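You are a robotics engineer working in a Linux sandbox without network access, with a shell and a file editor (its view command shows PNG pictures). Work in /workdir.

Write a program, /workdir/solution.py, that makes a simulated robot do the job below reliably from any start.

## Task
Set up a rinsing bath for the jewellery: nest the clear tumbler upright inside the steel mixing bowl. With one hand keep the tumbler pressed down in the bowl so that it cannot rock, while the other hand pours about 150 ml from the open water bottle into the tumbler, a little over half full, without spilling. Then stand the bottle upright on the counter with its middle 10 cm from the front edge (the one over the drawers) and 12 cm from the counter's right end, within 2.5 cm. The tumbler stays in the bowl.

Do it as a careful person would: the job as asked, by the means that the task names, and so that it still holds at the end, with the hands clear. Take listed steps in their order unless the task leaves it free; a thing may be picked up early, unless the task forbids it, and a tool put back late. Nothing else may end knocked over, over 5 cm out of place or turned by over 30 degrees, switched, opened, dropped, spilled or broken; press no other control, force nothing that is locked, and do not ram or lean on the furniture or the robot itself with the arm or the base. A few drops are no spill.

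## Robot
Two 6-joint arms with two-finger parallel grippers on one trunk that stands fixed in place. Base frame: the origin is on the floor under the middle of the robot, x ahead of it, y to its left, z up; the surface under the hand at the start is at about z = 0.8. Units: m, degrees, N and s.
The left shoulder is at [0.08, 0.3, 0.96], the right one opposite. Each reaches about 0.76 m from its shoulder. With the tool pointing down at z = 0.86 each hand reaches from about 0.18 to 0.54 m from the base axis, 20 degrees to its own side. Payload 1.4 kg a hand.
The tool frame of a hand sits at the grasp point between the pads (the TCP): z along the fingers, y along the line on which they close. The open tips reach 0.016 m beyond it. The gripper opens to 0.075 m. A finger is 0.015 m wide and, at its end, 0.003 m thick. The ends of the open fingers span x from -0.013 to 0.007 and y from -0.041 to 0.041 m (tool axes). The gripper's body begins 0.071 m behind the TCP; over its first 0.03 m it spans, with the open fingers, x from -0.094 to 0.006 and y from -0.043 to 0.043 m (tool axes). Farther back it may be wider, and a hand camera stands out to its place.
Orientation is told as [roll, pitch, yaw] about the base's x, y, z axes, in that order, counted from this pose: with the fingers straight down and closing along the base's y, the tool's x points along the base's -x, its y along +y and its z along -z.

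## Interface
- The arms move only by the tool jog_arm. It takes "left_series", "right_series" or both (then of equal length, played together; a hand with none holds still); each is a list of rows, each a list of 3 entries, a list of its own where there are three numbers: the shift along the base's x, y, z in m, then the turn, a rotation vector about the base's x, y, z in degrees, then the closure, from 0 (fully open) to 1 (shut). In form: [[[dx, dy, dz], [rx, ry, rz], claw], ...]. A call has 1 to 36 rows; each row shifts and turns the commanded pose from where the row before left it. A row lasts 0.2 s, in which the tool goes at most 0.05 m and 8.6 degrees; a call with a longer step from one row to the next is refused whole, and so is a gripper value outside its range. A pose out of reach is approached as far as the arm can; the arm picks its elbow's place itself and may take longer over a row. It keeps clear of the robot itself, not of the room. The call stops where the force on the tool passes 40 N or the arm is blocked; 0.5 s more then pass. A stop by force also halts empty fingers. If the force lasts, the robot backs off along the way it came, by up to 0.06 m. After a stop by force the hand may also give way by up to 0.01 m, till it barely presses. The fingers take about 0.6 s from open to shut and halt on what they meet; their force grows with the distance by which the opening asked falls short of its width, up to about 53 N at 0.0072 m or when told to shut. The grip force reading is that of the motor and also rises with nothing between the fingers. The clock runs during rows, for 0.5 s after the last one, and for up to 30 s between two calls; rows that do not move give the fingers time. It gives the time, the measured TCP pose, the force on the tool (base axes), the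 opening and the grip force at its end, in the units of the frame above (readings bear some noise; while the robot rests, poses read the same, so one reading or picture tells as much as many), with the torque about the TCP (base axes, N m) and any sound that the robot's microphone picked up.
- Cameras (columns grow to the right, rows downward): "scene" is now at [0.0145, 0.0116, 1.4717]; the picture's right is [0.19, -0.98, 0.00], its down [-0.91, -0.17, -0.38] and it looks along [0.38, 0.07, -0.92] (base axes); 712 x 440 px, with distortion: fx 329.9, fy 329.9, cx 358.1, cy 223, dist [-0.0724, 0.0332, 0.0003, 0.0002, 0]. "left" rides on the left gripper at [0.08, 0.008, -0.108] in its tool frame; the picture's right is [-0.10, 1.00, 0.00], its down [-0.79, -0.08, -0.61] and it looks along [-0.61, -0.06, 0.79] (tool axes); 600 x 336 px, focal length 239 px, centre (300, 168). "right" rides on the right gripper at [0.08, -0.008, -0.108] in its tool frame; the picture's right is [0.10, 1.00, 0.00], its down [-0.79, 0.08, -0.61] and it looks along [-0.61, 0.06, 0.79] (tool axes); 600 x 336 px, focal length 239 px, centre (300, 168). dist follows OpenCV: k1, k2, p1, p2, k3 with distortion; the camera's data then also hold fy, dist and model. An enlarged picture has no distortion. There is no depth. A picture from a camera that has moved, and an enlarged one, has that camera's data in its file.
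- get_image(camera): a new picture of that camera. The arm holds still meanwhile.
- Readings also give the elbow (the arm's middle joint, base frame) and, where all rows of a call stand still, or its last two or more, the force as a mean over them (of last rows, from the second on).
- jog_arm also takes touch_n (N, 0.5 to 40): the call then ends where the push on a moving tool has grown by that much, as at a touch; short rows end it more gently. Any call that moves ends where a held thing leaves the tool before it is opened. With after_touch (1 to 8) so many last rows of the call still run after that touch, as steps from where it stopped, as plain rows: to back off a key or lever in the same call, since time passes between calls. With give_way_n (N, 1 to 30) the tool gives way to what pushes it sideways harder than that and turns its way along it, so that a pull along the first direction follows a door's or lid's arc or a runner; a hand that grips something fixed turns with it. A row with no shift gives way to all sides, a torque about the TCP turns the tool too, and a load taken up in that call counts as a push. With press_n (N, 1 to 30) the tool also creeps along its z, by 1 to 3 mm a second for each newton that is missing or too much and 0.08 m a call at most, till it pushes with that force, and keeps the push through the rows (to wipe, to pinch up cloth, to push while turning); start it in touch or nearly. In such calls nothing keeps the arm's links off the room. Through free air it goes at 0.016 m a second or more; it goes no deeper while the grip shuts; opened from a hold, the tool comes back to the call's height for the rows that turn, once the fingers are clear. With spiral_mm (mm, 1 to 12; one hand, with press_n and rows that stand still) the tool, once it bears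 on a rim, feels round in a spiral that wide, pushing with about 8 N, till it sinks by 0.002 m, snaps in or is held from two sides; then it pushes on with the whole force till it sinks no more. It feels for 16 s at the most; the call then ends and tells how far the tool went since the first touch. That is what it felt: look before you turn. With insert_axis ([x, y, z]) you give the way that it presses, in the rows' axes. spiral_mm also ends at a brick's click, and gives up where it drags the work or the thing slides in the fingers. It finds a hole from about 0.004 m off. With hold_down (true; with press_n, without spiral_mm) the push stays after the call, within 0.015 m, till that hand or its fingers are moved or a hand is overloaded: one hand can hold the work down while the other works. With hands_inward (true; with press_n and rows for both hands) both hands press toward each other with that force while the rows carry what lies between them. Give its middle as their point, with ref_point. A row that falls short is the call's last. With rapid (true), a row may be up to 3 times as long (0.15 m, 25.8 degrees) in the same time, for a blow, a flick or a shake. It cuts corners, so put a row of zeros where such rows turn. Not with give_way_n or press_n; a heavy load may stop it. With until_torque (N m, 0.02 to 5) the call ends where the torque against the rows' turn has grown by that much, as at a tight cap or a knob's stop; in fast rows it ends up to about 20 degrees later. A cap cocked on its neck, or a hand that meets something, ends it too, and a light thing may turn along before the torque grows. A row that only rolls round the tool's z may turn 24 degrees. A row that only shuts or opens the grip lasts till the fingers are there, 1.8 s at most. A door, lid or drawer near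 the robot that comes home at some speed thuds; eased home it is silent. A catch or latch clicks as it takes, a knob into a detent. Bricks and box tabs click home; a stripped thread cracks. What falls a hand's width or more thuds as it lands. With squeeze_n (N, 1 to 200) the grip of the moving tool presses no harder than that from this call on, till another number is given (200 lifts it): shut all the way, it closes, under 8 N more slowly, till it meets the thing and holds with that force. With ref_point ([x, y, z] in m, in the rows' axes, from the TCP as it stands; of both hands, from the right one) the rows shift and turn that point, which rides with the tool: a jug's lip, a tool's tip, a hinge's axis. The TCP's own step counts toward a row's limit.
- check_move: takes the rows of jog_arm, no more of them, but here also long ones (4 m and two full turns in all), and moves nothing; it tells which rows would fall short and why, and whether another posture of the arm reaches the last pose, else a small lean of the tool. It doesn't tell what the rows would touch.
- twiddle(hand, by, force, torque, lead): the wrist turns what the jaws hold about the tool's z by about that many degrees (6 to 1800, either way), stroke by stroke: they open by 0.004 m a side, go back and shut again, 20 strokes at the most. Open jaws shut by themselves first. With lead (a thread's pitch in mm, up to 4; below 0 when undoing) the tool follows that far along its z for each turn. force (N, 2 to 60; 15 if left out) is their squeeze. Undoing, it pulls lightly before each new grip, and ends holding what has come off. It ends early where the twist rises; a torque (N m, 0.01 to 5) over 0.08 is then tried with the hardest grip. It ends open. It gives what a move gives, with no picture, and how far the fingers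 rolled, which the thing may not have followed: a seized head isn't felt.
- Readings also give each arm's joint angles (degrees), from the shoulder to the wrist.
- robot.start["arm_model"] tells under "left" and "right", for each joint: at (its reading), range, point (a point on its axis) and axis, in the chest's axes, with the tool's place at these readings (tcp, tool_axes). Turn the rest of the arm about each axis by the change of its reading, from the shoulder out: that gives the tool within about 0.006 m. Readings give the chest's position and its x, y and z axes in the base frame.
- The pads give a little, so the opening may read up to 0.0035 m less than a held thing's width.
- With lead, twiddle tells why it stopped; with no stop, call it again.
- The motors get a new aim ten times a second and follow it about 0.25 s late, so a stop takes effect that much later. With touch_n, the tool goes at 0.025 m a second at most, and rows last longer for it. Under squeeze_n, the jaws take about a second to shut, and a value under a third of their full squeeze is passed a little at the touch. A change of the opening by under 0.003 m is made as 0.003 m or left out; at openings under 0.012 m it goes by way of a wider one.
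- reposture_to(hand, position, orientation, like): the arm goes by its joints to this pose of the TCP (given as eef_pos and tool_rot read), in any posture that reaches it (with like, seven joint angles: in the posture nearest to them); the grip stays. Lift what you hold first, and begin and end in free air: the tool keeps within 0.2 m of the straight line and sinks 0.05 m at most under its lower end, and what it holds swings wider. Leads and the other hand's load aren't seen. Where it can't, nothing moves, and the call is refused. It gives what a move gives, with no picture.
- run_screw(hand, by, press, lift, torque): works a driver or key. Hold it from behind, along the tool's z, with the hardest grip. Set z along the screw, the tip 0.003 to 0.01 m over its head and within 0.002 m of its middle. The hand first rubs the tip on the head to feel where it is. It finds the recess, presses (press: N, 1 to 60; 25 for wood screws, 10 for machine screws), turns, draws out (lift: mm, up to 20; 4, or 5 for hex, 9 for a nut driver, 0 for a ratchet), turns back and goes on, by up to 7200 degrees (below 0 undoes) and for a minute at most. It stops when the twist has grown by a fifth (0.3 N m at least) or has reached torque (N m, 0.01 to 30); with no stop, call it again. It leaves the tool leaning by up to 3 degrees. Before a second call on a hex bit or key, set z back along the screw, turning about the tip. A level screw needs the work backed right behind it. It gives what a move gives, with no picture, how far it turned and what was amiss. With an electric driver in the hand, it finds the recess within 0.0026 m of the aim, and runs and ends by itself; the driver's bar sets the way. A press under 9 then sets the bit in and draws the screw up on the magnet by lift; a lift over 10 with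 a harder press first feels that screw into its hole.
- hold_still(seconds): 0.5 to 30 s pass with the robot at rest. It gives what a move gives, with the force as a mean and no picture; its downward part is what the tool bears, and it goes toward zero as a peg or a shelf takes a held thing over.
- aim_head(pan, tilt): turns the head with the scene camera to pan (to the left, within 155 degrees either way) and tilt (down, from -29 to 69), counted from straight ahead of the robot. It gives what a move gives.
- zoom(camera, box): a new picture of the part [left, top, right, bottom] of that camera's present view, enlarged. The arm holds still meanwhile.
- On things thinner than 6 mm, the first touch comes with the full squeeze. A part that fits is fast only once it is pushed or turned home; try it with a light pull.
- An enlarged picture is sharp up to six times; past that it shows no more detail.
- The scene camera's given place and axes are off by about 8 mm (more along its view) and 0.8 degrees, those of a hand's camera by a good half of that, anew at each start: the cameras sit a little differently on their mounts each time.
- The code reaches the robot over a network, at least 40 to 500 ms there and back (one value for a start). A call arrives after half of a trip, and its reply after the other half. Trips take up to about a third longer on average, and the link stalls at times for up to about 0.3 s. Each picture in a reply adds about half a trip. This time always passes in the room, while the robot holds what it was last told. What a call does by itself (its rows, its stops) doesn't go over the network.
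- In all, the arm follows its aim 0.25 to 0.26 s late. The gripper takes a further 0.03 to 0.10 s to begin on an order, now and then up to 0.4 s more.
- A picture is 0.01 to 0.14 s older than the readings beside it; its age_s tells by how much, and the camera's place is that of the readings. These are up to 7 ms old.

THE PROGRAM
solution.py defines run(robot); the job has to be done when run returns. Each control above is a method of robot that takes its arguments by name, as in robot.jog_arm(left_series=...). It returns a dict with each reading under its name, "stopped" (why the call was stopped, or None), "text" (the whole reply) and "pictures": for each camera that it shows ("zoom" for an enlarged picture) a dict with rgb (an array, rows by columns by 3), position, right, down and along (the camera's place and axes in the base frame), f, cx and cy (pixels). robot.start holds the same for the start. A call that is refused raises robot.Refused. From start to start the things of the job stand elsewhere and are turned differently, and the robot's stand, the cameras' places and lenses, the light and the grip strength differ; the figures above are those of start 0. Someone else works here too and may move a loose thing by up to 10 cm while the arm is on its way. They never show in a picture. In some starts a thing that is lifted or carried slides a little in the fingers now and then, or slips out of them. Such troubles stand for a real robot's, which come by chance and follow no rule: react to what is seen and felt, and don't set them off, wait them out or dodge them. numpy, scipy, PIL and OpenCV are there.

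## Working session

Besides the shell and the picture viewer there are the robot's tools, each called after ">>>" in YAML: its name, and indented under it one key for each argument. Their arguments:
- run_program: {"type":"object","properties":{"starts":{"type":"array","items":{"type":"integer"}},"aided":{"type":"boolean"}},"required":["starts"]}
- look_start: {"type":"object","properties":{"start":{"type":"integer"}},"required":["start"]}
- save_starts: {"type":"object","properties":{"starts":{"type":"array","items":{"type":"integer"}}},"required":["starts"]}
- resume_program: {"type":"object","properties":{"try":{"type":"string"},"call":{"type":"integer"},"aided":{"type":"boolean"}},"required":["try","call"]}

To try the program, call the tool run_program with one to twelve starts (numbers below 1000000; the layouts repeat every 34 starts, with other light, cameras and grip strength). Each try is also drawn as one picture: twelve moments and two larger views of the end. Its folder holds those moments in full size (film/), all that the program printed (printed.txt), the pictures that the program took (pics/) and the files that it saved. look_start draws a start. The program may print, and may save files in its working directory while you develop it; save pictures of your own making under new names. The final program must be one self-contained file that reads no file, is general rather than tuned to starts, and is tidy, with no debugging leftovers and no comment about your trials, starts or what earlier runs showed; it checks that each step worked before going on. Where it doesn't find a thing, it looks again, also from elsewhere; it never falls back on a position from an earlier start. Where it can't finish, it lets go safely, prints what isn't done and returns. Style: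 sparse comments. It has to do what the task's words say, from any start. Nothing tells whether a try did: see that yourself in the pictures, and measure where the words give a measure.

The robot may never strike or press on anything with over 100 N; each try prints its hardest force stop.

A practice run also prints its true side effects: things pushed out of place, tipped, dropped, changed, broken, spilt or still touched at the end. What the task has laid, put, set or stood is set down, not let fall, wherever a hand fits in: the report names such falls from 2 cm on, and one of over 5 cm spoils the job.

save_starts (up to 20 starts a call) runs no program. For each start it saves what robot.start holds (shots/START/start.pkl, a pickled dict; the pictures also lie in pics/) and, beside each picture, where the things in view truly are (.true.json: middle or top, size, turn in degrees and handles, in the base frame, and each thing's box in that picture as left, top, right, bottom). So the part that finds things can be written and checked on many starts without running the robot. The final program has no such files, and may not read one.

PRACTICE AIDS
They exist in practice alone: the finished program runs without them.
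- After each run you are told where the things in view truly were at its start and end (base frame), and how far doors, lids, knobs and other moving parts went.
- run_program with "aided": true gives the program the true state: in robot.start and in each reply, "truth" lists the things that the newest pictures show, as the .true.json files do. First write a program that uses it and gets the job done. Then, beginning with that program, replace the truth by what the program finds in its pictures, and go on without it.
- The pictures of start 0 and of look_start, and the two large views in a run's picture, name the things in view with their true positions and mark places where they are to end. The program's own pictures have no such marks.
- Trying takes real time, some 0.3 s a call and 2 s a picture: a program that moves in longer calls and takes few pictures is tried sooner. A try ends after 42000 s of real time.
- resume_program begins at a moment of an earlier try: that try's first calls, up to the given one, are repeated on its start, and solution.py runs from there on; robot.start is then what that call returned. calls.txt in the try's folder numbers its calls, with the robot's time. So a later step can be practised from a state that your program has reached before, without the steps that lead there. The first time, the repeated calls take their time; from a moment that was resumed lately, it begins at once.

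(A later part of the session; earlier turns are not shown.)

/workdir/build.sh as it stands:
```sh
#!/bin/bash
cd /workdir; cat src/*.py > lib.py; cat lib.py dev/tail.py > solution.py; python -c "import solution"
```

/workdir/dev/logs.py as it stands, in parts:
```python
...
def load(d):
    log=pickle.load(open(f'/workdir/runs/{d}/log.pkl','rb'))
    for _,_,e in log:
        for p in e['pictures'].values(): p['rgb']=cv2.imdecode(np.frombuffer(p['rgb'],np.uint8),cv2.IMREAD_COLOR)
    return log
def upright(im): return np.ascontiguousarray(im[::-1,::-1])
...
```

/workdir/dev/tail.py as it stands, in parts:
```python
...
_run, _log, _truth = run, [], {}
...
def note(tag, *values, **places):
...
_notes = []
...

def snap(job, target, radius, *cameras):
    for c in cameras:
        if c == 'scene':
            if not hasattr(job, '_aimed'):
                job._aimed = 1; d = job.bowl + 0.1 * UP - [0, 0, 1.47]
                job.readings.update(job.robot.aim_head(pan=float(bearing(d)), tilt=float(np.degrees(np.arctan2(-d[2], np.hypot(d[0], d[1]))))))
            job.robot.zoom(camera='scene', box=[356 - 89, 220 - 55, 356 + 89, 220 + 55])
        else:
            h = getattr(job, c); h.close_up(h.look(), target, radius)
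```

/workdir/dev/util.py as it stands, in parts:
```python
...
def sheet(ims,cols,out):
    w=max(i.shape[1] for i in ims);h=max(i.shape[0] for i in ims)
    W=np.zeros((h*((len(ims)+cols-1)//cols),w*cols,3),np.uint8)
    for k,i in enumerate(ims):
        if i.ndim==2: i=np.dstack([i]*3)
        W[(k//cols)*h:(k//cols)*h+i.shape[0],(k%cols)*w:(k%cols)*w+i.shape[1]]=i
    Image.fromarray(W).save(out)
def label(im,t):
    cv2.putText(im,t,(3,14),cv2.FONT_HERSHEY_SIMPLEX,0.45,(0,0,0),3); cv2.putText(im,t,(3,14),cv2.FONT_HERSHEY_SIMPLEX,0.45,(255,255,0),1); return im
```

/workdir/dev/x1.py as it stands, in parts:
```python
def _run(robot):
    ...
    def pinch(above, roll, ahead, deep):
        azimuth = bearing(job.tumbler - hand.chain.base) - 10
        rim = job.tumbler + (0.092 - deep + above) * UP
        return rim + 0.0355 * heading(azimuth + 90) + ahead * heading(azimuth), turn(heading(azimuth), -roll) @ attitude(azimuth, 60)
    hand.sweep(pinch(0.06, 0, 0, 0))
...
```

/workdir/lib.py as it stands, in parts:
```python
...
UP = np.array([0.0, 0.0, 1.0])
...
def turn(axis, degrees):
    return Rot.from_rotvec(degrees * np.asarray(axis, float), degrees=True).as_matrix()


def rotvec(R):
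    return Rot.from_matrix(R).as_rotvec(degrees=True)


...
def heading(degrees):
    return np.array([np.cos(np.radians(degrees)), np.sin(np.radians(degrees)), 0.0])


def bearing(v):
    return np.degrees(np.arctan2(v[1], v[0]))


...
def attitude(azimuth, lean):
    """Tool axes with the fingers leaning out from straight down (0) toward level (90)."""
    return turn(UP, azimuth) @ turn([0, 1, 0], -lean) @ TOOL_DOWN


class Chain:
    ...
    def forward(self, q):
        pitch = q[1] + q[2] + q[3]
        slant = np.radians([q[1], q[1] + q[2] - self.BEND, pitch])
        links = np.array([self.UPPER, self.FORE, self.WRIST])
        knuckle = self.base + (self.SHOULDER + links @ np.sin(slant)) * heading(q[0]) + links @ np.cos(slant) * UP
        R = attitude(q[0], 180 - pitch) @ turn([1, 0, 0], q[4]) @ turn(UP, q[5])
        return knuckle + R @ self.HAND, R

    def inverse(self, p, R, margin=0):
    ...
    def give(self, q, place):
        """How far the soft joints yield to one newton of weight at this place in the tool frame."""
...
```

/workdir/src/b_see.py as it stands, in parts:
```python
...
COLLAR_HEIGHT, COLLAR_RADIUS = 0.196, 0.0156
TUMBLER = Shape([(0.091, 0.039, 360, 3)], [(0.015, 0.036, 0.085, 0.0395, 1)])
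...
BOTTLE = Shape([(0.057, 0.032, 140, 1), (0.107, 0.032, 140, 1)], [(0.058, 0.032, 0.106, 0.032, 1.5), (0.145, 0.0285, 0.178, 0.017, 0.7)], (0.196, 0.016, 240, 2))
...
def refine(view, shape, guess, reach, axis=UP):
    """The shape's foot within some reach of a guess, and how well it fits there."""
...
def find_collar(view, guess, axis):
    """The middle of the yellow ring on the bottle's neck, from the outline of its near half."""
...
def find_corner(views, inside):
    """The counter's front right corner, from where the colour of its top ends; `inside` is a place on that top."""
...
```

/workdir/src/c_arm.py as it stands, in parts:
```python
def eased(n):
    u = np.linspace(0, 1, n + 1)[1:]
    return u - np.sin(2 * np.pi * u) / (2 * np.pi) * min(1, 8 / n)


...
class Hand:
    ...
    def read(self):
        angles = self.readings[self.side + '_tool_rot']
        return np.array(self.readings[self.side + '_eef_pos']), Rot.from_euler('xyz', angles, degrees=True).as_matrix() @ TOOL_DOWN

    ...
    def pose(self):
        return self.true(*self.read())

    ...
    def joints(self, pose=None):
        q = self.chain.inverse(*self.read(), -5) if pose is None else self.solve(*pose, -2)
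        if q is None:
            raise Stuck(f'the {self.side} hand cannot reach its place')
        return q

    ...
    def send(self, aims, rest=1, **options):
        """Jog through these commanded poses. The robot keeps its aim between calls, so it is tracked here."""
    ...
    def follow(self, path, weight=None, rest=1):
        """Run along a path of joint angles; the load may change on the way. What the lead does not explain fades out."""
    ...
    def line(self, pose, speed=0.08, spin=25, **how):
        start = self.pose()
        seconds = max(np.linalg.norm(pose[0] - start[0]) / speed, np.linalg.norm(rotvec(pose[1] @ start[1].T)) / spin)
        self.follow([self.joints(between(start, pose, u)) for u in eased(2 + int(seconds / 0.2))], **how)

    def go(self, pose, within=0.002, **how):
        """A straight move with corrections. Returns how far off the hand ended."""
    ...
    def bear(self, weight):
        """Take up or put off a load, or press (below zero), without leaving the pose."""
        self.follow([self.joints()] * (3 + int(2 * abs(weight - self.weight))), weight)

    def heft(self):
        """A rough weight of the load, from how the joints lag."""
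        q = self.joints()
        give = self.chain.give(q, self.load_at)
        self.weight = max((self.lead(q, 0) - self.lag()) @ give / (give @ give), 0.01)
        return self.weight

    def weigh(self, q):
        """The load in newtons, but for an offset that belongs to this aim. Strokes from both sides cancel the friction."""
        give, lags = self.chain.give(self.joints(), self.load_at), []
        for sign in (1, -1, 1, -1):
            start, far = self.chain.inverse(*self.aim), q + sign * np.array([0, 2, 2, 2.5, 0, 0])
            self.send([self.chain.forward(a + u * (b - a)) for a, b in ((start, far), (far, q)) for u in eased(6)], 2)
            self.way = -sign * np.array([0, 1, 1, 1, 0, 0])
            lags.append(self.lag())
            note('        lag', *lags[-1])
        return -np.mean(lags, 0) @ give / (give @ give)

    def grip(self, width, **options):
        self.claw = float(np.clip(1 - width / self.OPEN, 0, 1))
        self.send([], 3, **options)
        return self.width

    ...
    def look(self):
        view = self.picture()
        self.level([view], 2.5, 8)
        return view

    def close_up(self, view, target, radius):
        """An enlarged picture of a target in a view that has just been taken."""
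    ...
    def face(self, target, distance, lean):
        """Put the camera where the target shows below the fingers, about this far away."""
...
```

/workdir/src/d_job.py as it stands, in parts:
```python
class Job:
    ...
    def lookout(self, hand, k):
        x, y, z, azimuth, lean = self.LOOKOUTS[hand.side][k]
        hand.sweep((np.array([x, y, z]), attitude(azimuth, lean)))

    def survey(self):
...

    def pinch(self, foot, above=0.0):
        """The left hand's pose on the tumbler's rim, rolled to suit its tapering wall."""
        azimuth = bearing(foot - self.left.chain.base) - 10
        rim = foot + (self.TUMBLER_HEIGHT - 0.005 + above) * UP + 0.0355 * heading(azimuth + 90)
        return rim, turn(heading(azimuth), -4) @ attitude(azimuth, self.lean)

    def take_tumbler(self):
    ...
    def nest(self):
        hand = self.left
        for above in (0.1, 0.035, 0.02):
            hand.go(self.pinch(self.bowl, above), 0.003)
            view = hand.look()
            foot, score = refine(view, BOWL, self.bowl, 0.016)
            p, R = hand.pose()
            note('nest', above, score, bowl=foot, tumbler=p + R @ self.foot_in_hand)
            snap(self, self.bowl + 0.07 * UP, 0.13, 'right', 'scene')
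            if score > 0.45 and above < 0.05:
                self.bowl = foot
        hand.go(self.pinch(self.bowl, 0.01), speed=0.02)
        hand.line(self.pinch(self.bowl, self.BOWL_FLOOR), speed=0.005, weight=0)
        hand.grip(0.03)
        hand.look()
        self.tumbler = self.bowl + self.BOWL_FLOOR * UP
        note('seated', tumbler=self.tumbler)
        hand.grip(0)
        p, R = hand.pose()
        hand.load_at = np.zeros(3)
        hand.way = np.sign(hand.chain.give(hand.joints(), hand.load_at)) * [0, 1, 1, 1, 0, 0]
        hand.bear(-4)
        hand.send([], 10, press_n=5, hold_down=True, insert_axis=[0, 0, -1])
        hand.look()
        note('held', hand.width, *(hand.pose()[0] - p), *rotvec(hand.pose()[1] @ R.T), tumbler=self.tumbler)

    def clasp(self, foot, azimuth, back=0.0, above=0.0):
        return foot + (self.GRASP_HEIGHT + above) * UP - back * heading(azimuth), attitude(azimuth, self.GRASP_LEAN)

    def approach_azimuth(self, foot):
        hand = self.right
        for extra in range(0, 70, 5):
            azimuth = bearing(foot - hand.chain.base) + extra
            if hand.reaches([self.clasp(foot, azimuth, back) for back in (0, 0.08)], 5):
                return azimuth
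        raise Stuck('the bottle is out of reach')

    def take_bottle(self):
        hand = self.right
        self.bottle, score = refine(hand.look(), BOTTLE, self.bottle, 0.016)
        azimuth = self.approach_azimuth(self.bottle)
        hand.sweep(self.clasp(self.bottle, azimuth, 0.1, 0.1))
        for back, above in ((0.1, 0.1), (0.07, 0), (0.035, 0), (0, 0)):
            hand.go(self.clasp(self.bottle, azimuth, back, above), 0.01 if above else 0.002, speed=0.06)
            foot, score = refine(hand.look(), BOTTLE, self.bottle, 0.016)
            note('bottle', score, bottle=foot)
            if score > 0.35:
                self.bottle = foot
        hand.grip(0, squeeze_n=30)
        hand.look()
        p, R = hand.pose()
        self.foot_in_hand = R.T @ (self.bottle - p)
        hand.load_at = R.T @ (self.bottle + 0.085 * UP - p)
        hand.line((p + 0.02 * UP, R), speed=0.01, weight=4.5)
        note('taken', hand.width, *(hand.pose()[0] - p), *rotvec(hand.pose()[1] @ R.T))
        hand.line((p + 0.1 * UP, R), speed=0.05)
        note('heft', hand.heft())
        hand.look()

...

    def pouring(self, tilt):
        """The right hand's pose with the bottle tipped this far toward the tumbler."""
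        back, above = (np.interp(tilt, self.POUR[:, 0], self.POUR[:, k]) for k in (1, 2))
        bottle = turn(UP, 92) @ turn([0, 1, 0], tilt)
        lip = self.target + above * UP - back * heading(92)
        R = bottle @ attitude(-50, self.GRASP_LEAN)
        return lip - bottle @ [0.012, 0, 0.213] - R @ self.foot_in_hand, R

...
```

View /workdir/view/a.png

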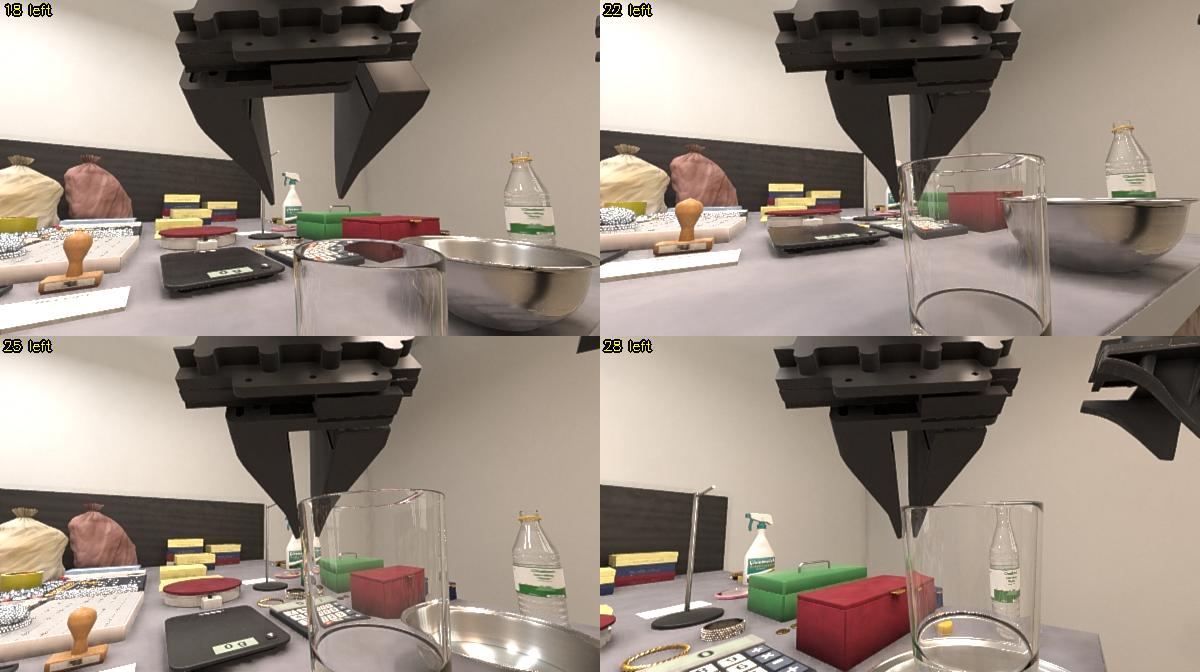

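```bash
cd /workdir && python - <<'E'
s=open('src/c_arm.py').read()
a=s.index("    def weigh(self, q):"); b=s.index("    def grip(self")
s=s[:a]+'''    def weigh(self, q, strokes=6):
        """The load in newtons, but for an offset that belongs to this aim. Strokes from both sides cancel the friction."""
        def height(angles):
            p, R = self.chain.forward(angles)
            return (p + R @ self.load_at)[2]
        heights = []
        for sign in [1, -1] * (strokes // 2):
            start, far = self.chain.inverse(*self.aim, -30), q + sign * np.array([0, 2, 2, 2.5, 0, 0])
            self.send([self.chain.forward(a + u * (b - a)) for a, b in ((start, far), (far, q)) for u in eased(5)], 2)
            self.way = -sign * np.array([0, 1, 1, 1, 0, 0])
            heights.append(height(self.joints()))
        return (height(q) - np.mean(heights)) / (height(q) - height(q + self.chain.give(q, self.load_at)))

'''+s[b:]
open('src/c_arm.py','w').write(s)
s=open('src/d_job.py').read()
s=s.replace('''    def pinch(self, foot, above=0.0):''','''    def pinch(self, foot, above=0.0, roll=4):''').replace("turn(heading(azimuth), -4)","turn(heading(azimuth), -roll)")
s=s.replace("            snap(self, self.bowl + 0.07 * UP, 0.13, 'right', 'scene')\n","            self.right.look()\n")
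a=s.index("        hand.grip(0.03)\n"); b=s.index("    def clasp(")
s=s[:a]+'''        hand.grip(0.03)
        self.tumbler = self.bowl + self.BOWL_FLOOR * UP
        hand.go(self.pinch(self.tumbler, roll=0), 0.003)
        hand.look()
        note('seated', tumbler=self.tumbler)
        hand.grip(0)
        p, R = hand.pose()
        hand.load_at = np.zeros(3)
        hand.bear(-5)
        hand.look()
        self.right.look()
        note('held', hand.width, *(hand.pose()[0] - p), *rotvec(hand.pose()[1] @ R.T), *self.readings['left_ft_force'], tumbler=self.tumbler)

'''+s[b:]
s=s.replace('''            foot, score = refine(hand.look(), BOTTLE, self.bottle, 0.016)
            note('bottle', score, bottle=foot)
''','''            view = hand.look()
            foot, score = refine(view, BOTTLE, self.bottle, 0.016)
            note('bottle', score, bottle=foot)
            if above: hand.close_up(view, foot + 0.17 * UP, 0.045)
''')
s=s.replace('''        self.bottle, score = refine(hand.look(), BOTTLE, self.bottle, 0.016)
        azimuth''','''        self.bottle, score = refine(hand.look(), BOTTLE, self.bottle, 0.016)
        seen_from_above = self.bottle
        azimuth''')
s=s.replace('''        self.foot_in_hand = R.T @ (self.bottle - p)
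''','''        self.foot_in_hand = R.T @ (self.bottle - p)
        self.axis_in_hand = R.T @ UP
        self.goal = self.corner + [0.10, 0.12, 0] + (self.bottle - seen_from_above) * [1, 1, 0]
        self.goal[2] = self.bottle[2]
''')
a=s.index("    def pouring(self"); 
s=s[:a]+'''    def pouring(self, tilt, off=0.0):
        """The right hand's pose with the bottle tipped this far toward the tumbler."""
        back, above = (np.interp(tilt, self.POUR[:, 0], self.POUR[:, k]) for k in (1, 2))
        bottle = turn(UP, 92) @ turn([0, 1, 0], tilt)
        lip = self.target + above * UP - back * heading(92) + off
        R = bottle @ attitude(-50, self.GRASP_LEAN)
        return lip - bottle @ [0.012, 0, 0.213] - R @ self.foot_in_hand, R

    def tip(self, start, end, rate):
        hand = self.right
        hand.follow([hand.joints(self.pouring(start + u * (end - start))) for u in eased(2 + int(abs(end - start) / rate / 0.2))])

    def collar_error(self, tag):
        p, R = self.right.pose()
        axis = R @ self.axis_in_hand
        guess = p + R @ self.foot_in_hand + COLLAR_HEIGHT * axis
        view = self.left.look()
        rough = find_collar(view, guess + self.offset, axis)
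        close = self.left.close_up(view, guess + self.offset if rough is None else rough, 0.03)
        seen = find_collar(close, guess + self.offset if rough is None else rough, axis)
        q, S = self.left.pose()
        rim = q - 0.0365 * heading(bearing(S[:, 2]) + 90) + 0.005 * UP
        ring_note(tag, seen, rim, guess, axis)
        return None if seen is None else seen - guess

    def pour(self):
        hand = self.right
        p, R = self.left.pose()
        side = heading(bearing(R[:, 2]) + 90)
        rim = self.target = p - 0.0365 * side + 0.005 * UP
        self.offset = np.zeros(3)
        p, R = self.pouring(0)
        hand.line((p + 0.04 * UP, R), speed=0.06)
        hand.go((p, R))
        q = hand.chain.inverse(*hand.aim)
        w0 = hand.weigh(q)
        note('weigh', w0, hand.weigh(q))
        def level(h):
            p, R = hand.pose()
            self.left.close_up(self.left.look(), p + R @ self.foot_in_hand + h * UP + self.offset, 0.05)
            hand.look()
        level(0.17)
        self.tip(0, 30, 15)
        for k in range(2):
            hand.go(self.pouring(42, -0.025 * side - 0.02 * heading(92)), 0.003)
            error = self.collar_error('standoff')
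            if error is not None:
                self.offset = error
                self.target = rim - error
        hand.go(self.pouring(42), 0.003)
        for top in (79, 82, 84):
            self.tip(42, 58, 8)
            self.collar_error('58')
            self.tip(58, top - 6, 4)
            self.tip(top - 6, top, 2)
            self.left.look()
            self.readings.update(self.robot.hold_still(seconds=3))
            hand.look()
            self.collar_error('top')
            note(f'   tilt {top}', np.degrees(np.arccos((hand.pose()[1] @ self.axis_in_hand)[2])), *self.readings['left_mean force'])
            self.tip(top, 45, 12)
            self.tip(45, 0, 15)
            hand.heft()
            note('weigh', w0 - hand.weigh(q), w0 - hand.weigh(q))
            level(0.125)
            if top < 84: self.tip(0, 42, 15)

    def stand_bottle(self):
        hand = self.right
        azimuth = self.approach_azimuth(self.goal)
        R = attitude(azimuth, self.GRASP_LEAN)
        p = self.goal - R @ self.foot_in_hand
        hand.line((hand.pose()[0] + 0.03 * UP, hand.pose()[1]))
        hand.line((p + 0.09 * UP, R), speed=0.06)
        hand.go((p + 0.015 * UP, R), speed=0.04)
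        hand.look()
        note('over', bottle=self.goal + 0.015 * UP)
        hand.line((p, R), speed=0.004, weight=0)
        hand.look()
        note('down', *(hand.pose()[0] - p), *rotvec(hand.pose()[1] @ R.T), bottle=self.goal)
        hand.grip(0.075)
        note('open', *(hand.pose()[0] - p), *rotvec(hand.pose()[1] @ R.T))
        p, R = hand.pose()
        hand.line((p - 0.06 * heading(azimuth) + 0.02 * UP, R), speed=0.04)
        hand.line((p - 0.075 * heading(azimuth) + 0.1 * UP, R))
        view = hand.look()
        hand.close_up(view, self.goal + 0.13 * UP, 0.04)
        hand.line((p - 0.06 * heading(azimuth) + 0.2 * UP, R))
        self.lookout(hand, 1)
        view = hand.look()
        foot, score = refine(view, BOTTLE, self.goal, 0.03)
        corner = find_corner([view], self.bowl)
        note('stood', score, *(foot - corner - [0.1, 0.12, 0]), bottle=foot, corner=corner)
        hand.close_up(view, self.goal + 0.13 * UP, 0.04)

    def let_go(self):
        hand = self.left
        p, R = hand.pose()
        hand.bear(0)
        note('eased', *(hand.pose()[0] - p))
        hand.grip(0.03)
        note('opened', *(hand.pose()[0] - p))
        hand.line((p + 0.06 * UP, R), speed=0.03)
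        for distance, lean in ((0.22, 30), (0.22, 10)):
            hand.face(self.tumbler + 0.07 * UP, distance, lean)
            view = hand.look()
            foot, score = refine(view, TUMBLER, self.tumbler, 0.016)
            note('left', score, tumbler=foot)
            hand.close_up(view, foot + 0.06 * UP, 0.06)


def run(robot):
    job = Job(robot)
    job.survey()
    job.take_tumbler()
    job.nest()
    job.take_bottle()
    job.pour()
    job.stand_bottle()
    job.let_go()
'''
open('src/d_job.py','w').write(s)
t=open('dev/tail.py').read()
t=t[:t.index('def snap(')]+'''def ring_note(tag, seen, rim, guess, axis):
    b, t = _truth.get('water bottle'), _truth.get('tumbler')
    f = lambda v: str(np.round(v * 1000).astype(int).tolist()).replace(', ', ',')
    text = f'{len(_log) - 1} ring {tag} ' + ('None' if seen is None else f'seen-rim {f(seen - rim)} seen-guess {f(seen - guess)}')
    if b and t:
        ring = np.array(b['centre']) + (0.196 - 0.1065) * axis
        text += f" true {f(ring - np.array(t['centre']) - 0.046 * UP)} t{b.get('tilt')} tumbler t{t.get('tilt', 0)}"
    _notes.append(text)
'''
open('dev/tail.py','w').write(t)
E
./build.sh
```

```text
(no output)
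```

>>> run_program:
  starts: [5,24,31,52]
  aided: true

```text
start 5: the program ran to its end; ended at 381 s after 195 calls; force stops 0; side effects: none; picture: runs/013_start5/film.png
truly, at the start (base frame, m): tumbler middle [0.53, 0.209, 0.846], turned 118.0 degrees; wash bowl top [0.446, 0.013, 0.804], turned -50.0 degrees; water bottle middle [0.485, -0.154, 0.906], turned -93.0 degrees; counter packing end top [0.49, 0.02, 0.8], turned -90.0 degrees; lid middle [0.56, -0.2, 0.806], turned -90.0 degrees; ring box lid middle [0.669, -0.312, 0.84], turned to -0.0 degrees (shut 0.0, open 100.0); ring box middle [0.67, -0.312, 0.818], turned -90.0 degrees; counter scale tare button middle [0.649, 0.19, 0.819], slid to -0.0 (shut 0.0, open 0.002); wash bowl middle [0.446, 0.013, 0.835], turned -50.0 degrees; receipt pad middle [0.665, 0.43, 0.802], turned -90.0 degrees; long gift box lid middle [0.672, -0.145, 0.879], turned to -0.0 degrees (shut 0.0, open 100.0); top right drawer middle [0.541, 0.481, 0.667], slid to 0.0 (shut 0.0, open 0.36); long gift box middle [0.672, -0.145, 0.837], turned -90.0 degrees; clear key middle [0.647, 0.107, 0.815], slid to -0.0 (shut 0.0, open 0.002); 0 key middle [0.647, 0.076, 0.815], slid to -0.0 (shut 0.0, open 0.002); 1 key middle [0.677, 0.107, 0.815], slid to -0.0 (shut 0.0, open 0.002)
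truly, at the end (base frame, m): tumbler middle [0.443, 0.016, 0.85], turned 76.0 degrees; wash bowl top [0.446, 0.013, 0.804], turned -50.0 degrees; water bottle middle [0.443, -0.231, 0.906], turned -76.0 degrees; wash bowl middle [0.446, 0.013, 0.835], turned -50.0 degrees; equals key middle [0.647, 0.045, 0.815], slid to -0.0 (shut 0.0, open 0.002); plus key middle [0.647, 0.014, 0.815], slid to -0.0 (shut 0.0, open 0.002); 0 key middle [0.647, 0.076, 0.815], slid to -0.0 (shut 0.0, open 0.002); clear key middle [0.647, 0.107, 0.815], slid to -0.0 (shut 0.0, open 0.002); 3 key middle [0.677, 0.045, 0.815], slid to -0.0 (shut 0.0, open 0.002); minus key middle [0.677, 0.014, 0.815], slid to -0.0 (shut 0.0, open 0.002); 2 key middle [0.677, 0.076, 0.815], slid to -0.0 (shut 0.0, open 0.002); 1 key middle [0.677, 0.107, 0.815], slid to -0.0 (shut 0.0, open 0.002); lid middle [0.56, -0.2, 0.806], turned -90.0 degrees; counter scale tare button middle [0.649, 0.19, 0.819], slid to -0.0 (shut 0.0, open 0.002); long gift box lid middle [0.672, -0.145, 0.879], turned to -0.0 degrees (shut 0.0, open 100.0); 6 key middle [0.707, 0.045, 0.815], slid to -0.0 (shut 0.0, open 0.002)
truly, parts that move: ring box lid turns from 0 (shut) to 100 (open) degrees: -0 at the start, -0 to -0 on the way, -0 at the end; counter scale tare button slides from 0 (shut) to 2 (open) mm: -0 at the start, -0 to -0 on the way, -0 at the end; long gift box lid turns from 0 (shut) to 100 (open) degrees: -0 at the start, -0 to -0 on the way, -0 at the end; top right drawer slides from 0 (shut) to 360 (open) mm: 0 at the start, 0 to 0 on the way, 0 at the end; clear key slides from 0 (shut) to 2 (open) mm: -0 at the start, -0 to -0 on the way, -0 at the end; 0 key slides from 0 (shut) to 2 (open)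 mm: -0 at the start, -0 to -0 on the way, -0 at the end; 1 key slides from 0 (shut) to 2 (open) mm: -0 at the start, -0 to -0 on the way, -0 at the end; plus key slides from 0 (shut) to 2 (open) mm: -0 at the start, -0 to -0 on the way, -0 at the end

start 24: the program ran to its end; ended at 403 s after 200 calls; force stops 0; side effects: none; picture: runs/013_start24/film.png
truly, at the start (base frame, m): tumbler middle [0.386, 0.196, 0.846], turned 164.0 degrees; wash bowl top [0.415, -0.014, 0.804], turned 85.0 degrees; water bottle middle [0.45, -0.299, 0.906], turned -150.0 degrees; counter packing end top [0.49, -0.03, 0.8], turned -90.0 degrees; lid middle [0.56, -0.25, 0.806], turned -90.0 degrees; receipt pad middle [0.665, 0.38, 0.802], turned -90.0 degrees; top right drawer middle [0.541, 0.431, 0.667], slid to 0.0 (shut 0.0, open 0.36); counter scale tare button middle [0.649, 0.14, 0.819], slid to -0.0 (shut 0.0, open 0.002); wash bowl middle [0.415, -0.014, 0.835], turned 85.0 degrees; ink pad middle [0.669, 0.505, 0.806], turned -90.0 degrees; clear key middle [0.647, 0.057, 0.815], slid to -0.0 (shut 0.0, open 0.002); counter scale middle [0.735, 0.195, 0.809], turned -90.0 degrees; ring box lid middle [0.669, -0.362, 0.84], turned to -0.0 degrees (shut 0.0, open 100.0); ring box middle [0.67, -0.362, 0.818], turned -90.0 degrees; 1 key middle [0.677, 0.057, 0.815], slid to -0.0 (shut 0.0, open 0.002); 0 key middle [0.647, 0.026, 0.815], slid to -0.0 (shut 0.0, open 0.002)
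truly, at the end (base frame, m): tumbler middle [0.422, 0.251, 0.846], turned 160.0 degrees; wash bowl top [0.421, 0.012, 0.804], turned 88.0 degrees; water bottle middle [0.461, -0.278, 0.906], turned -170.0 degrees; counter packing end top [0.49, -0.03, 0.8], turned -90.0 degrees; wash bowl middle [0.421, 0.012, 0.835], turned 88.0 degrees; equals key middle [0.647, -0.005, 0.815], slid to -0.0 (shut 0.0, open 0.002); 0 key middle [0.647, 0.026, 0.815], slid to -0.0 (shut 0.0, open 0.002); plus key middle [0.647, -0.036, 0.815], slid to -0.0 (shut 0.0, open 0.002); clear key middle [0.647, 0.057, 0.815], slid to -0.0 (shut 0.0, open 0.002); 3 key middle [0.677, -0.005, 0.815], slid to -0.0 (shut 0.0, open 0.002); 2 key middle [0.677, 0.026, 0.815], slid to -0.0 (shut 0.0, open 0.002); minus key middle [0.677, -0.036, 0.815], slid to -0.0 (shut 0.0, open 0.002); 1 key middle [0.677, 0.057, 0.815], slid to -0.0 (shut 0.0, open 0.002); counter scale tare button middle [0.649, 0.14, 0.819], slid to -0.0 (shut 0.0, open 0.002); lid middle [0.56, -0.25, 0.806], turned -90.0 degrees; long gift box lid middle [0.672, -0.195, 0.879], turned to -0.0 degrees (shut 0.0, open 100.0)
truly, parts that move: top right drawer slides from 0 (shut) to 360 (open) mm: 0 at the start, 0 to 0 on the way, 0 at the end; counter scale tare button slides from 0 (shut) to 2 (open) mm: -0 at the start, -0 to -0 on the way, -0 at the end; clear key slides from 0 (shut) to 2 (open) mm: -0 at the start, -0 to -0 on the way, -0 at the end; ring box lid turns from 0 (shut) to 100 (open) degrees: -0 at the start, -0 to -0 on the way, -0 at the end; 1 key slides from 0 (shut) to 2 (open) mm: -0 at the start, -0 to -0 on the way, -0 at the end; 0 key slides from 0 (shut) to 2 (open) mm: -0 at the start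, -0 to -0 on the way, -0 at the end; long gift box lid turns from 0 (shut) to 100 (open) degrees: -0 at the start, -0 to -0 on the way, -0 at the end; plus key slides from 0 (shut) to 2 (open) mm: -0 at the start, -0 to -0 on the way, -0 at the end

start 31: the program ran to its end; ended at 403 s after 195 calls; force stops 0; side effects: none; picture: runs/013_start31/film.png
truly, at the start (base frame, m): tumbler middle [0.554, 0.156, 0.846], turned 167.0 degrees; water bottle middle [0.439, -0.275, 0.906], turned -47.0 degrees; counter packing end top [0.54, -0.03, 0.8], turned -90.0 degrees; wash bowl middle [0.472, -0.103, 0.835], turned 168.0 degrees; lid middle [0.61, -0.25, 0.806], turned -90.0 degrees; top right drawer middle [0.591, 0.431, 0.667], slid to 0.0 (shut 0.0, open 0.36); receipt pad middle [0.715, 0.38, 0.802], turned -90.0 degrees; counter scale tare button middle [0.699, 0.14, 0.819], slid to -0.0 (shut 0.0, open 0.002); ink pad middle [0.719, 0.505, 0.806], turned -90.0 degrees; clear key middle [0.697, 0.057, 0.815], slid to -0.0 (shut 0.0, open 0.002); counter scale middle [0.785, 0.195, 0.809], turned -90.0 degrees; 0 key middle [0.697, 0.026, 0.815], slid to -0.0 (shut 0.0, open 0.002); 1 key middle [0.727, 0.057, 0.815], slid to -0.0 (shut 0.0, open 0.002); rubber stamp middle [0.8, 0.385, 0.839], turned -90.0 degrees; ring box lid middle [0.719, -0.362, 0.84], turned to -0.0 degrees (shut 0.0, open 100.0); ring box middle [0.72, -0.362, 0.818], turned -90.0 degrees
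truly, at the end (base frame, m): tumbler middle [0.482, 0.138, 0.846], turned 166.0 degrees; wash bowl top [0.472, -0.103, 0.804], turned 168.0 degrees; water bottle middle [0.493, -0.281, 0.906], turned -72.0 degrees; counter packing end top [0.54, -0.03, 0.8], turned -90.0 degrees; wash bowl middle [0.472, -0.103, 0.835], turned 168.0 degrees; lid middle [0.61, -0.25, 0.806], turned -90.0 degrees; plus key middle [0.697, -0.036, 0.815], slid to -0.0 (shut 0.0, open 0.002); equals key middle [0.697, -0.005, 0.815], slid to -0.0 (shut 0.0, open 0.002); 0 key middle [0.697, 0.026, 0.815], slid to -0.0 (shut 0.0, open 0.002); long gift box lid middle [0.722, -0.195, 0.879], turned to -0.0 degrees (shut 0.0, open 100.0); clear key middle [0.697, 0.057, 0.815], slid to -0.0 (shut 0.0, open 0.002); minus key middle [0.727, -0.036, 0.815], slid to -0.0 (shut 0.0, open 0.002); 3 key middle [0.727, -0.005, 0.815], slid to -0.0 (shut 0.0, open 0.002); long gift box middle [0.722, -0.195, 0.837], turned -90.0 degrees; 2 key middle [0.727, 0.026, 0.815], slid to -0.0 (shut 0.0, open 0.002); 1 key middle [0.727, 0.057, 0.815], slid to -0.0 (shut 0.0, open 0.002)
truly, parts that move: top right drawer slides from 0 (shut) to 360 (open) mm: 0 at the start, 0 to 0 on the way, 0 at the end; counter scale tare button slides from 0 (shut) to 2 (open) mm: -0 at the start, -0 to -0 on the way, -0 at the end; clear key slides from 0 (shut) to 2 (open) mm: -0 at the start, -0 to -0 on the way, -0 at the end; 0 key slides from 0 (shut) to 2 (open) mm: -0 at the start, -0 to -0 on the way, -0 at the end; 1 key slides from 0 (shut) to 2 (open) mm: -0 at the start, -0 to -0 on the way, -0 at the end; ring box lid turns from 0 (shut) to 100 (open) degrees: -0 at the start, -0 to -0 on the way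, -0 at the end; long gift box lid turns from 0 (shut) to 100 (open) degrees: -0 at the start, -0 to -0 on the way, -0 at the end; equals key slides from 0 (shut) to 2 (open) mm: -0 at the start, -0 to -0 on the way, -0 at the end

start 52: the program ran to its end; ended at 387 s after 198 calls; force stops 0; side effects: none; picture: runs/013_start52/film.png
truly, at the start (base frame, m): tumbler middle [0.55, 0.162, 0.846], turned 32.0 degrees; wash bowl top [0.602, -0.089, 0.804], turned -174.0 degrees; water bottle middle [0.52, -0.299, 0.906], turned -47.0 degrees; counter packing end top [0.59, -0.08, 0.8], turned -90.0 degrees; top right drawer middle [0.641, 0.381, 0.667], slid to 0.0 (shut 0.0, open 0.36); lid middle [0.66, -0.3, 0.806], turned -90.0 degrees; wash bowl middle [0.602, -0.089, 0.835], turned -174.0 degrees; receipt pad middle [0.765, 0.33, 0.802], turned -90.0 degrees; ink pad middle [0.769, 0.455, 0.806], turned -90.0 degrees; counter scale tare button middle [0.749, 0.09, 0.819], slid to -0.0 (shut 0.0, open 0.002)
truly, at the end (base frame, m): tumbler middle [0.6, -0.087, 0.85], turned -6.0 degrees; wash bowl top [0.601, -0.089, 0.804], turned -174.0 degrees; water bottle middle [0.534, -0.331, 0.906], turned -50.0 degrees; counter packing end top [0.59, -0.08, 0.8], turned -90.0 degrees; wash bowl middle [0.601, -0.089, 0.835], turned -174.0 degrees; equals key middle [0.747, -0.056, 0.816], slid to -0.0 (shut 0.0, open 0.002); 0 key middle [0.747, -0.025, 0.816], slid to -0.0 (shut 0.0, open 0.002); clear key middle [0.747, 0.006, 0.816], slid to -0.0 (shut 0.0, open 0.002); 3 key middle [0.777, -0.056, 0.816], slid to -0.0 (shut 0.0, open 0.002); 2 key middle [0.777, -0.025, 0.816], slid to -0.0 (shut 0.0, open 0.002); minus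 key middle [0.777, -0.087, 0.816], slid to -0.0 (shut 0.0, open 0.002); 1 key middle [0.777, 0.006, 0.816], slid to -0.0 (shut 0.0, open 0.002); counter scale tare button middle [0.749, 0.09, 0.819], slid to -0.0 (shut 0.0, open 0.002); 6 key middle [0.807, -0.056, 0.816], slid to -0.0 (shut 0.0, open 0.002); 5 key middle [0.807, -0.025, 0.816], slid to -0.0 (shut 0.0, open 0.002); times key middle [0.807, -0.087, 0.816], slid to -0.0 (shut 0.0, open 0.002)
truly, parts that move: top right drawer slides from 0 (shut) to 360 (open) mm: 0 at the start, 0 to 0 on the way, 0 at the end; counter scale tare button slides from 0 (shut) to 2 (open) mm: -0 at the start, -0 to -0 on the way, -0 at the end; clear key slides from 0 (shut) to 2 (open) mm: -0 at the start, -0 to -0 on the way, -0 at the end; 0 key slides from 0 (shut) to 2 (open) mm: -0 at the start, -0 to -0 on the way, -0 at the end; 1 key slides from 0 (shut) to 2 (open) mm: -0 at the start, -0 to -0 on the way, -0 at the end; long gift box lid turns from 0 (shut) to 100 (open) degrees: -0 at the start, -0 to -0 on the way, -0 at the end; plus key slides from 0 (shut) to 2 (open) mm: -0 at the start, -0 to -0 on the way, -0 at the end; equals key slides from 0 (shut) to 2 (open) mm: -0 at the start, -0 to -0 on the way, -0 at the end
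```

```bash
cd /workdir && for s in 5 52; do grep -v '   go' runs/013_start$s/notes.txt; echo; done; for s in 24 31; do grep -v '   go' runs/013_start$s/notes.txt | grep -v 'ring\|bottle' ; echo; done
```

```text
12 survey 0.784 0.755 0.627 bowl[0,1,-4] tumbler[4,1,-1] bottle[2,2,3] corner[-4,-2,0]
14 face 0.658 tumbler[6,-1,-3]
18 above 0.731 tumbler[5,0,-2]
22 pinched 0.008 tumbler[7,1,-3]t2
23 taken -0.003 0.000 0.013
24 heft 2.7
27 nest 0.100 0.189 bowl[13,-18,-6] tumbler[4,0,-1]t2
30 nest 0.035 0.615 bowl[1,1,1] tumbler[4,1,-1]t2
33 nest 0.020 0.721 bowl[-1,9,1] tumbler[5,1,0]t2
40 seated  tumbler[0,9,1]
44 held 0.006 -0.001 0.000 -0.002 0.116 0.536 -0.070 2.3 -0.600 3.4 tumbler[1,4,0]t2
49 bottle 0.519 bottle[-1,-1,10]
53 bottle 0.569 bottle[1,1,13]
56 bottle 0.650 bottle[-2,2,12]
58 bottle 0.539 bottle[-1,3,12]
61 taken 0.060 -0.004 -0.002 0.014 -0.586 1.3 -0.108
62 heft 5.1
77 weigh 4.9 4.8
84 ring standoff seen-rim [-19,-116,86] seen-guess [0,-5,-13] true [-19,-116,87] t41 tumbler t3
87 ring standoff seen-rim [-22,-111,99] seen-guess [-2,-6,-14] true [-22,-110,99] t41 tumbler t3
91 ring 58 None true [-1,-38,69] t58 tumbler t3
98 ring top seen-rim [-3,-29,40] seen-guess [6,-7,-10] true [-3,-34,42] t79 tumbler t3
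98    tilt 79 79.3 1.1 -0.660 3.5
112 weigh 0.810 0.778
119 ring 58 None true [2,-41,69] t58 tumbler t3
126 ring top seen-rim [3,-32,39] seen-guess [6,-6,-10] true [3,-37,42] t82 tumbler t3
126    tilt 82 81.9 1.1 -0.670 3.8
140 weigh 1.2 1.3
147 ring 58 None true [2,-42,69] t57 tumbler t3
154 ring top seen-rim [2,-30,39] seen-guess [6,-6,-10] true [1,-36,42] t84 tumbler t3
154    tilt 84 84.3 0.830 -0.630 4.0
168 weigh 1.6 1.7
175 over  bottle[2,5,18]t2
177 down 0.001 0.003 0.007 0.227 -2.4 1.2 bottle[-1,5,11]
178 open 0.001 0.003 0.007 0.183 -2.4 1.2
185 stood 0.563 -0.005 -0.004 0.006 bottle[4,9,7] corner[2,12,0]
187 eased 0.000 -0.001 0.002
188 opened 0.000 -0.001 0.002
191 left 0.630 tumbler[4,1,1]
194 left 0.593 tumbler[4,1,-2]

12 survey 0.740 0.861 0.634 bowl[1,2,-4] tumbler[0,-3,2] bottle[4,3,1] corner[-6,0,0]
14 face 0.888 tumbler[-3,-5,1]
18 above 0.692 tumbler[0,-5,4]
23 pinched 0.009 tumbler[0,-5,4]t1
24 taken -0.003 -0.000 0.012
25 heft 2.8
28 nest 0.100 0.225 bowl[0,-16,6] tumbler[-4,-8,7]t1
31 nest 0.035 0.672 bowl[-6,5,9] tumbler[-1,-6,7]t1
34 nest 0.020 0.684 bowl[-10,5,11] tumbler[-2,-7,8]t1
41 seated  tumbler[-12,5,11]
45 held 0.005 -0.002 0.000 -0.002 0.152 0.261 0.034 3.1 -1.5 3.4 tumbler[-7,0,10]t2
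50 bottle 0.641 bottle[4,2,0]
54 bottle 0.538 bottle[10,4,4]
57 bottle 0.645 bottle[3,4,4]
60 bottle 0.450 bottle[6,3,3]
63 taken 0.060 -0.004 -0.000 0.015 0.122 1.3 0.113
64 heft 4.9
80 weigh 4.9 4.9
87 ring standoff seen-rim [-22,-120,104] seen-guess [-6,-12,8] true [-26,-117,106] t42 tumbler t2
90 ring standoff seen-rim [-16,-107,96] seen-guess [-6,-12,8] true [-21,-105,97] t42 tumbler t2
94 ring 58 None true [-4,-33,69] t57 tumbler t2
101 ring top seen-rim [0,-25,42] seen-guess [-7,-6,11] true [-2,-26,47] t78 tumbler t2
101    tilt 79 78.5 0.790 -0.600 3.6
115 weigh 0.508 0.560
122 ring 58 None true [-4,-32,68] t58 tumbler t2
129 ring top seen-rim [-1,-23,35] seen-guess [-8,-4,9] true [-3,-26,40] t81 tumbler t2
129    tilt 82 81.6 1.1 -0.810 3.7
143 weigh 1.1 1.0
150 ring 58 None true [-7,-33,68] t57 tumbler t2
157 ring top seen-rim [-3,-23,36] seen-guess [-8,-4,9] true [-5,-25,42] t83 tumbler t2
157    tilt 84 83.5 1.1 -0.710 4.0
171 weigh 1.4 1.3
178 over  bottle[9,2,4]t1
180 down -0.002 0.001 -0.001 0.106 0.514 0.080 bottle[9,2,2]t1
181 open -0.001 0.001 -0.001 0.046 0.220 0.080
188 stood 0.158 -0.006 -0.000 0.002 bottle[6,1,2] corner[-4,0,0]
190 eased 0.000 -0.001 0.003
191 opened 0.001 -0.001 0.005
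194 left 0.605 tumbler[-1,-7,4]
197 left 0.584 tumbler[-1,-8,4]

14 face 0.741 tumbler[-2,-4,2]
18 above 0.474 tumbler[-30,-42,6]
25 pinched 0.000 tumbler[-30,-41,6]
26 taken 0.005 -0.001 0.025
27 heft 0.010
31 nest 0.100 0.331 bowl[-1,-18,3] tumbler[-12,-258,99]
34 nest 0.035 0.653 bowl[-6,6,8] tumbler[-11,-260,37]
37 nest 0.020 0.692 bowl[-6,7,8] tumbler[-16,-258,28]
43 seated  tumbler[-13,-258,12]
47 held 0.000 -0.017 0.012 -0.025 3.5 5.0 0.307 2.0 -0.800 0.900 tumbler[-13,-258,12]
61 taken 0.062 -0.002 -0.000 0.017 0.182 1.3 -0.324
62 heft 4.9
78 weigh 4.7 4.7
99    tilt 79 80.7 -0.510 0.360 0.760
113 weigh 0.332 0.421
127    tilt 82 83.7 -0.430 0.240 0.290
141 weigh 0.604 0.539
155    tilt 84 85.4 -0.290 0.100 0.180
169 weigh 0.901 0.827
183 open 0.004 0.001 0.004 -0.689 -1.3 -0.090
192 eased 0.003 -0.003 0.007
193 opened 0.004 -0.003 0.009
196 left 0.308 tumbler[-18,-240,12]
199 left 0.246 tumbler[4,-249,13]

14 face 0.805 tumbler[3,2,0]
18 above 0.444 tumbler[80,30,-4]
22 pinched 0.000 tumbler[80,30,-4]
23 taken 0.007 -0.002 0.032
24 heft 0.010
27 nest 0.100 0.261 bowl[11,-18,-4] tumbler[-8,-244,100]
30 nest 0.035 0.694 bowl[-1,12,8] tumbler[-4,-244,36]
33 nest 0.020 0.755 bowl[-2,14,9] tumbler[-12,-231,29]
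40 seated  tumbler[-12,-227,13]
44 held 0.000 -0.017 0.013 -0.029 4.2 4.6 0.378 -1.0 2.6 1.3 tumbler[-12,-227,13]
58 taken 0.059 -0.004 -0.000 0.016 -0.028 1.3 -0.368
59 heft 5.3
75 weigh 4.9 4.9
98    tilt 79 77.9 -0.940 0.550 0.490
112 weigh 0.377 0.522
126    tilt 82 81.2 -0.680 0.320 0.250
140 weigh 0.943 0.936
154    tilt 84 83.1 -0.340 0.190 0.000
168 weigh 1.3 1.4
178 open -0.002 -0.001 -0.003 0.292 0.837 -0.296
187 eased 0.004 -0.002 0.009
188 opened 0.003 -0.004 0.011
191 left 0.332 tumbler[-27,-224,17]
194 left 0.263 tumbler[-21,-233,17]
```

```bash
cd /workdir && grep -h 'ring top' runs/013_start{24,31}/notes.txt; python - <<'E'
import sys; sys.path.insert(0,'dev')
from logs import *
ims=[]
for d in('013_start5','013_start52'):
    log=load(d); ns=[i for i,(n,kw,e) in enumerate(log) if n=='zoom']; print(d,ns,[log[i][1]['camera'][0] for i in ns])
    pick=[ns[0],ns[1]]+[ns[i] for i in(6,9,12)]+[ns[-4],ns[-3],ns[-2],ns[-1]]
    ims+=[label(upright(log[n][2]['pictures']['zoom']['rgb']),f'{d} {n}') for n in pick]
sheet(ims,3,'view/a.png')
E
```

```text
99 ring top seen-rim [-2,-28,50] seen-guess [-6,-28,15] true [-23,-261,18] t77 tumbler t0
127 ring top seen-rim [2,-40,48] seen-guess [-6,-38,13] true [-17,-281,16] t78 tumbler t0
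155 ring top None true [-14,-288,13] t80 tumbler t0
98 ring top seen-rim [6,-68,66] seen-guess [0,-35,23] true [-31,-255,34] t77 tumbler t0
126 ring top None true [-33,-254,33] t81 tumbler t0
154 ring top seen-rim [2,-56,64] seen-guess [-2,-25,21] true [-34,-254,32] t83 tumbler t0
013_start5 [50, 79, 84, 87, 91, 98, 114, 119, 126, 142, 147, 154, 170, 182, 186, 192, 195] ['r', 'l', 'l', 'l', 'l', 'l', 'l', 'l', 'l', 'l', 'l', 'l', 'l', 'r', 'r', 'l', 'l']
013_start52 [51, 82, 87, 90, 94, 101, 117, 122, 129, 145, 150, 157, 173, 185, 189, 195, 198] ['r', 'l', 'l', 'l', 'l', 'l', 'l', 'l', 'l', 'l', 'l', 'l', 'l', 'r', 'r', 'l', 'l']
```

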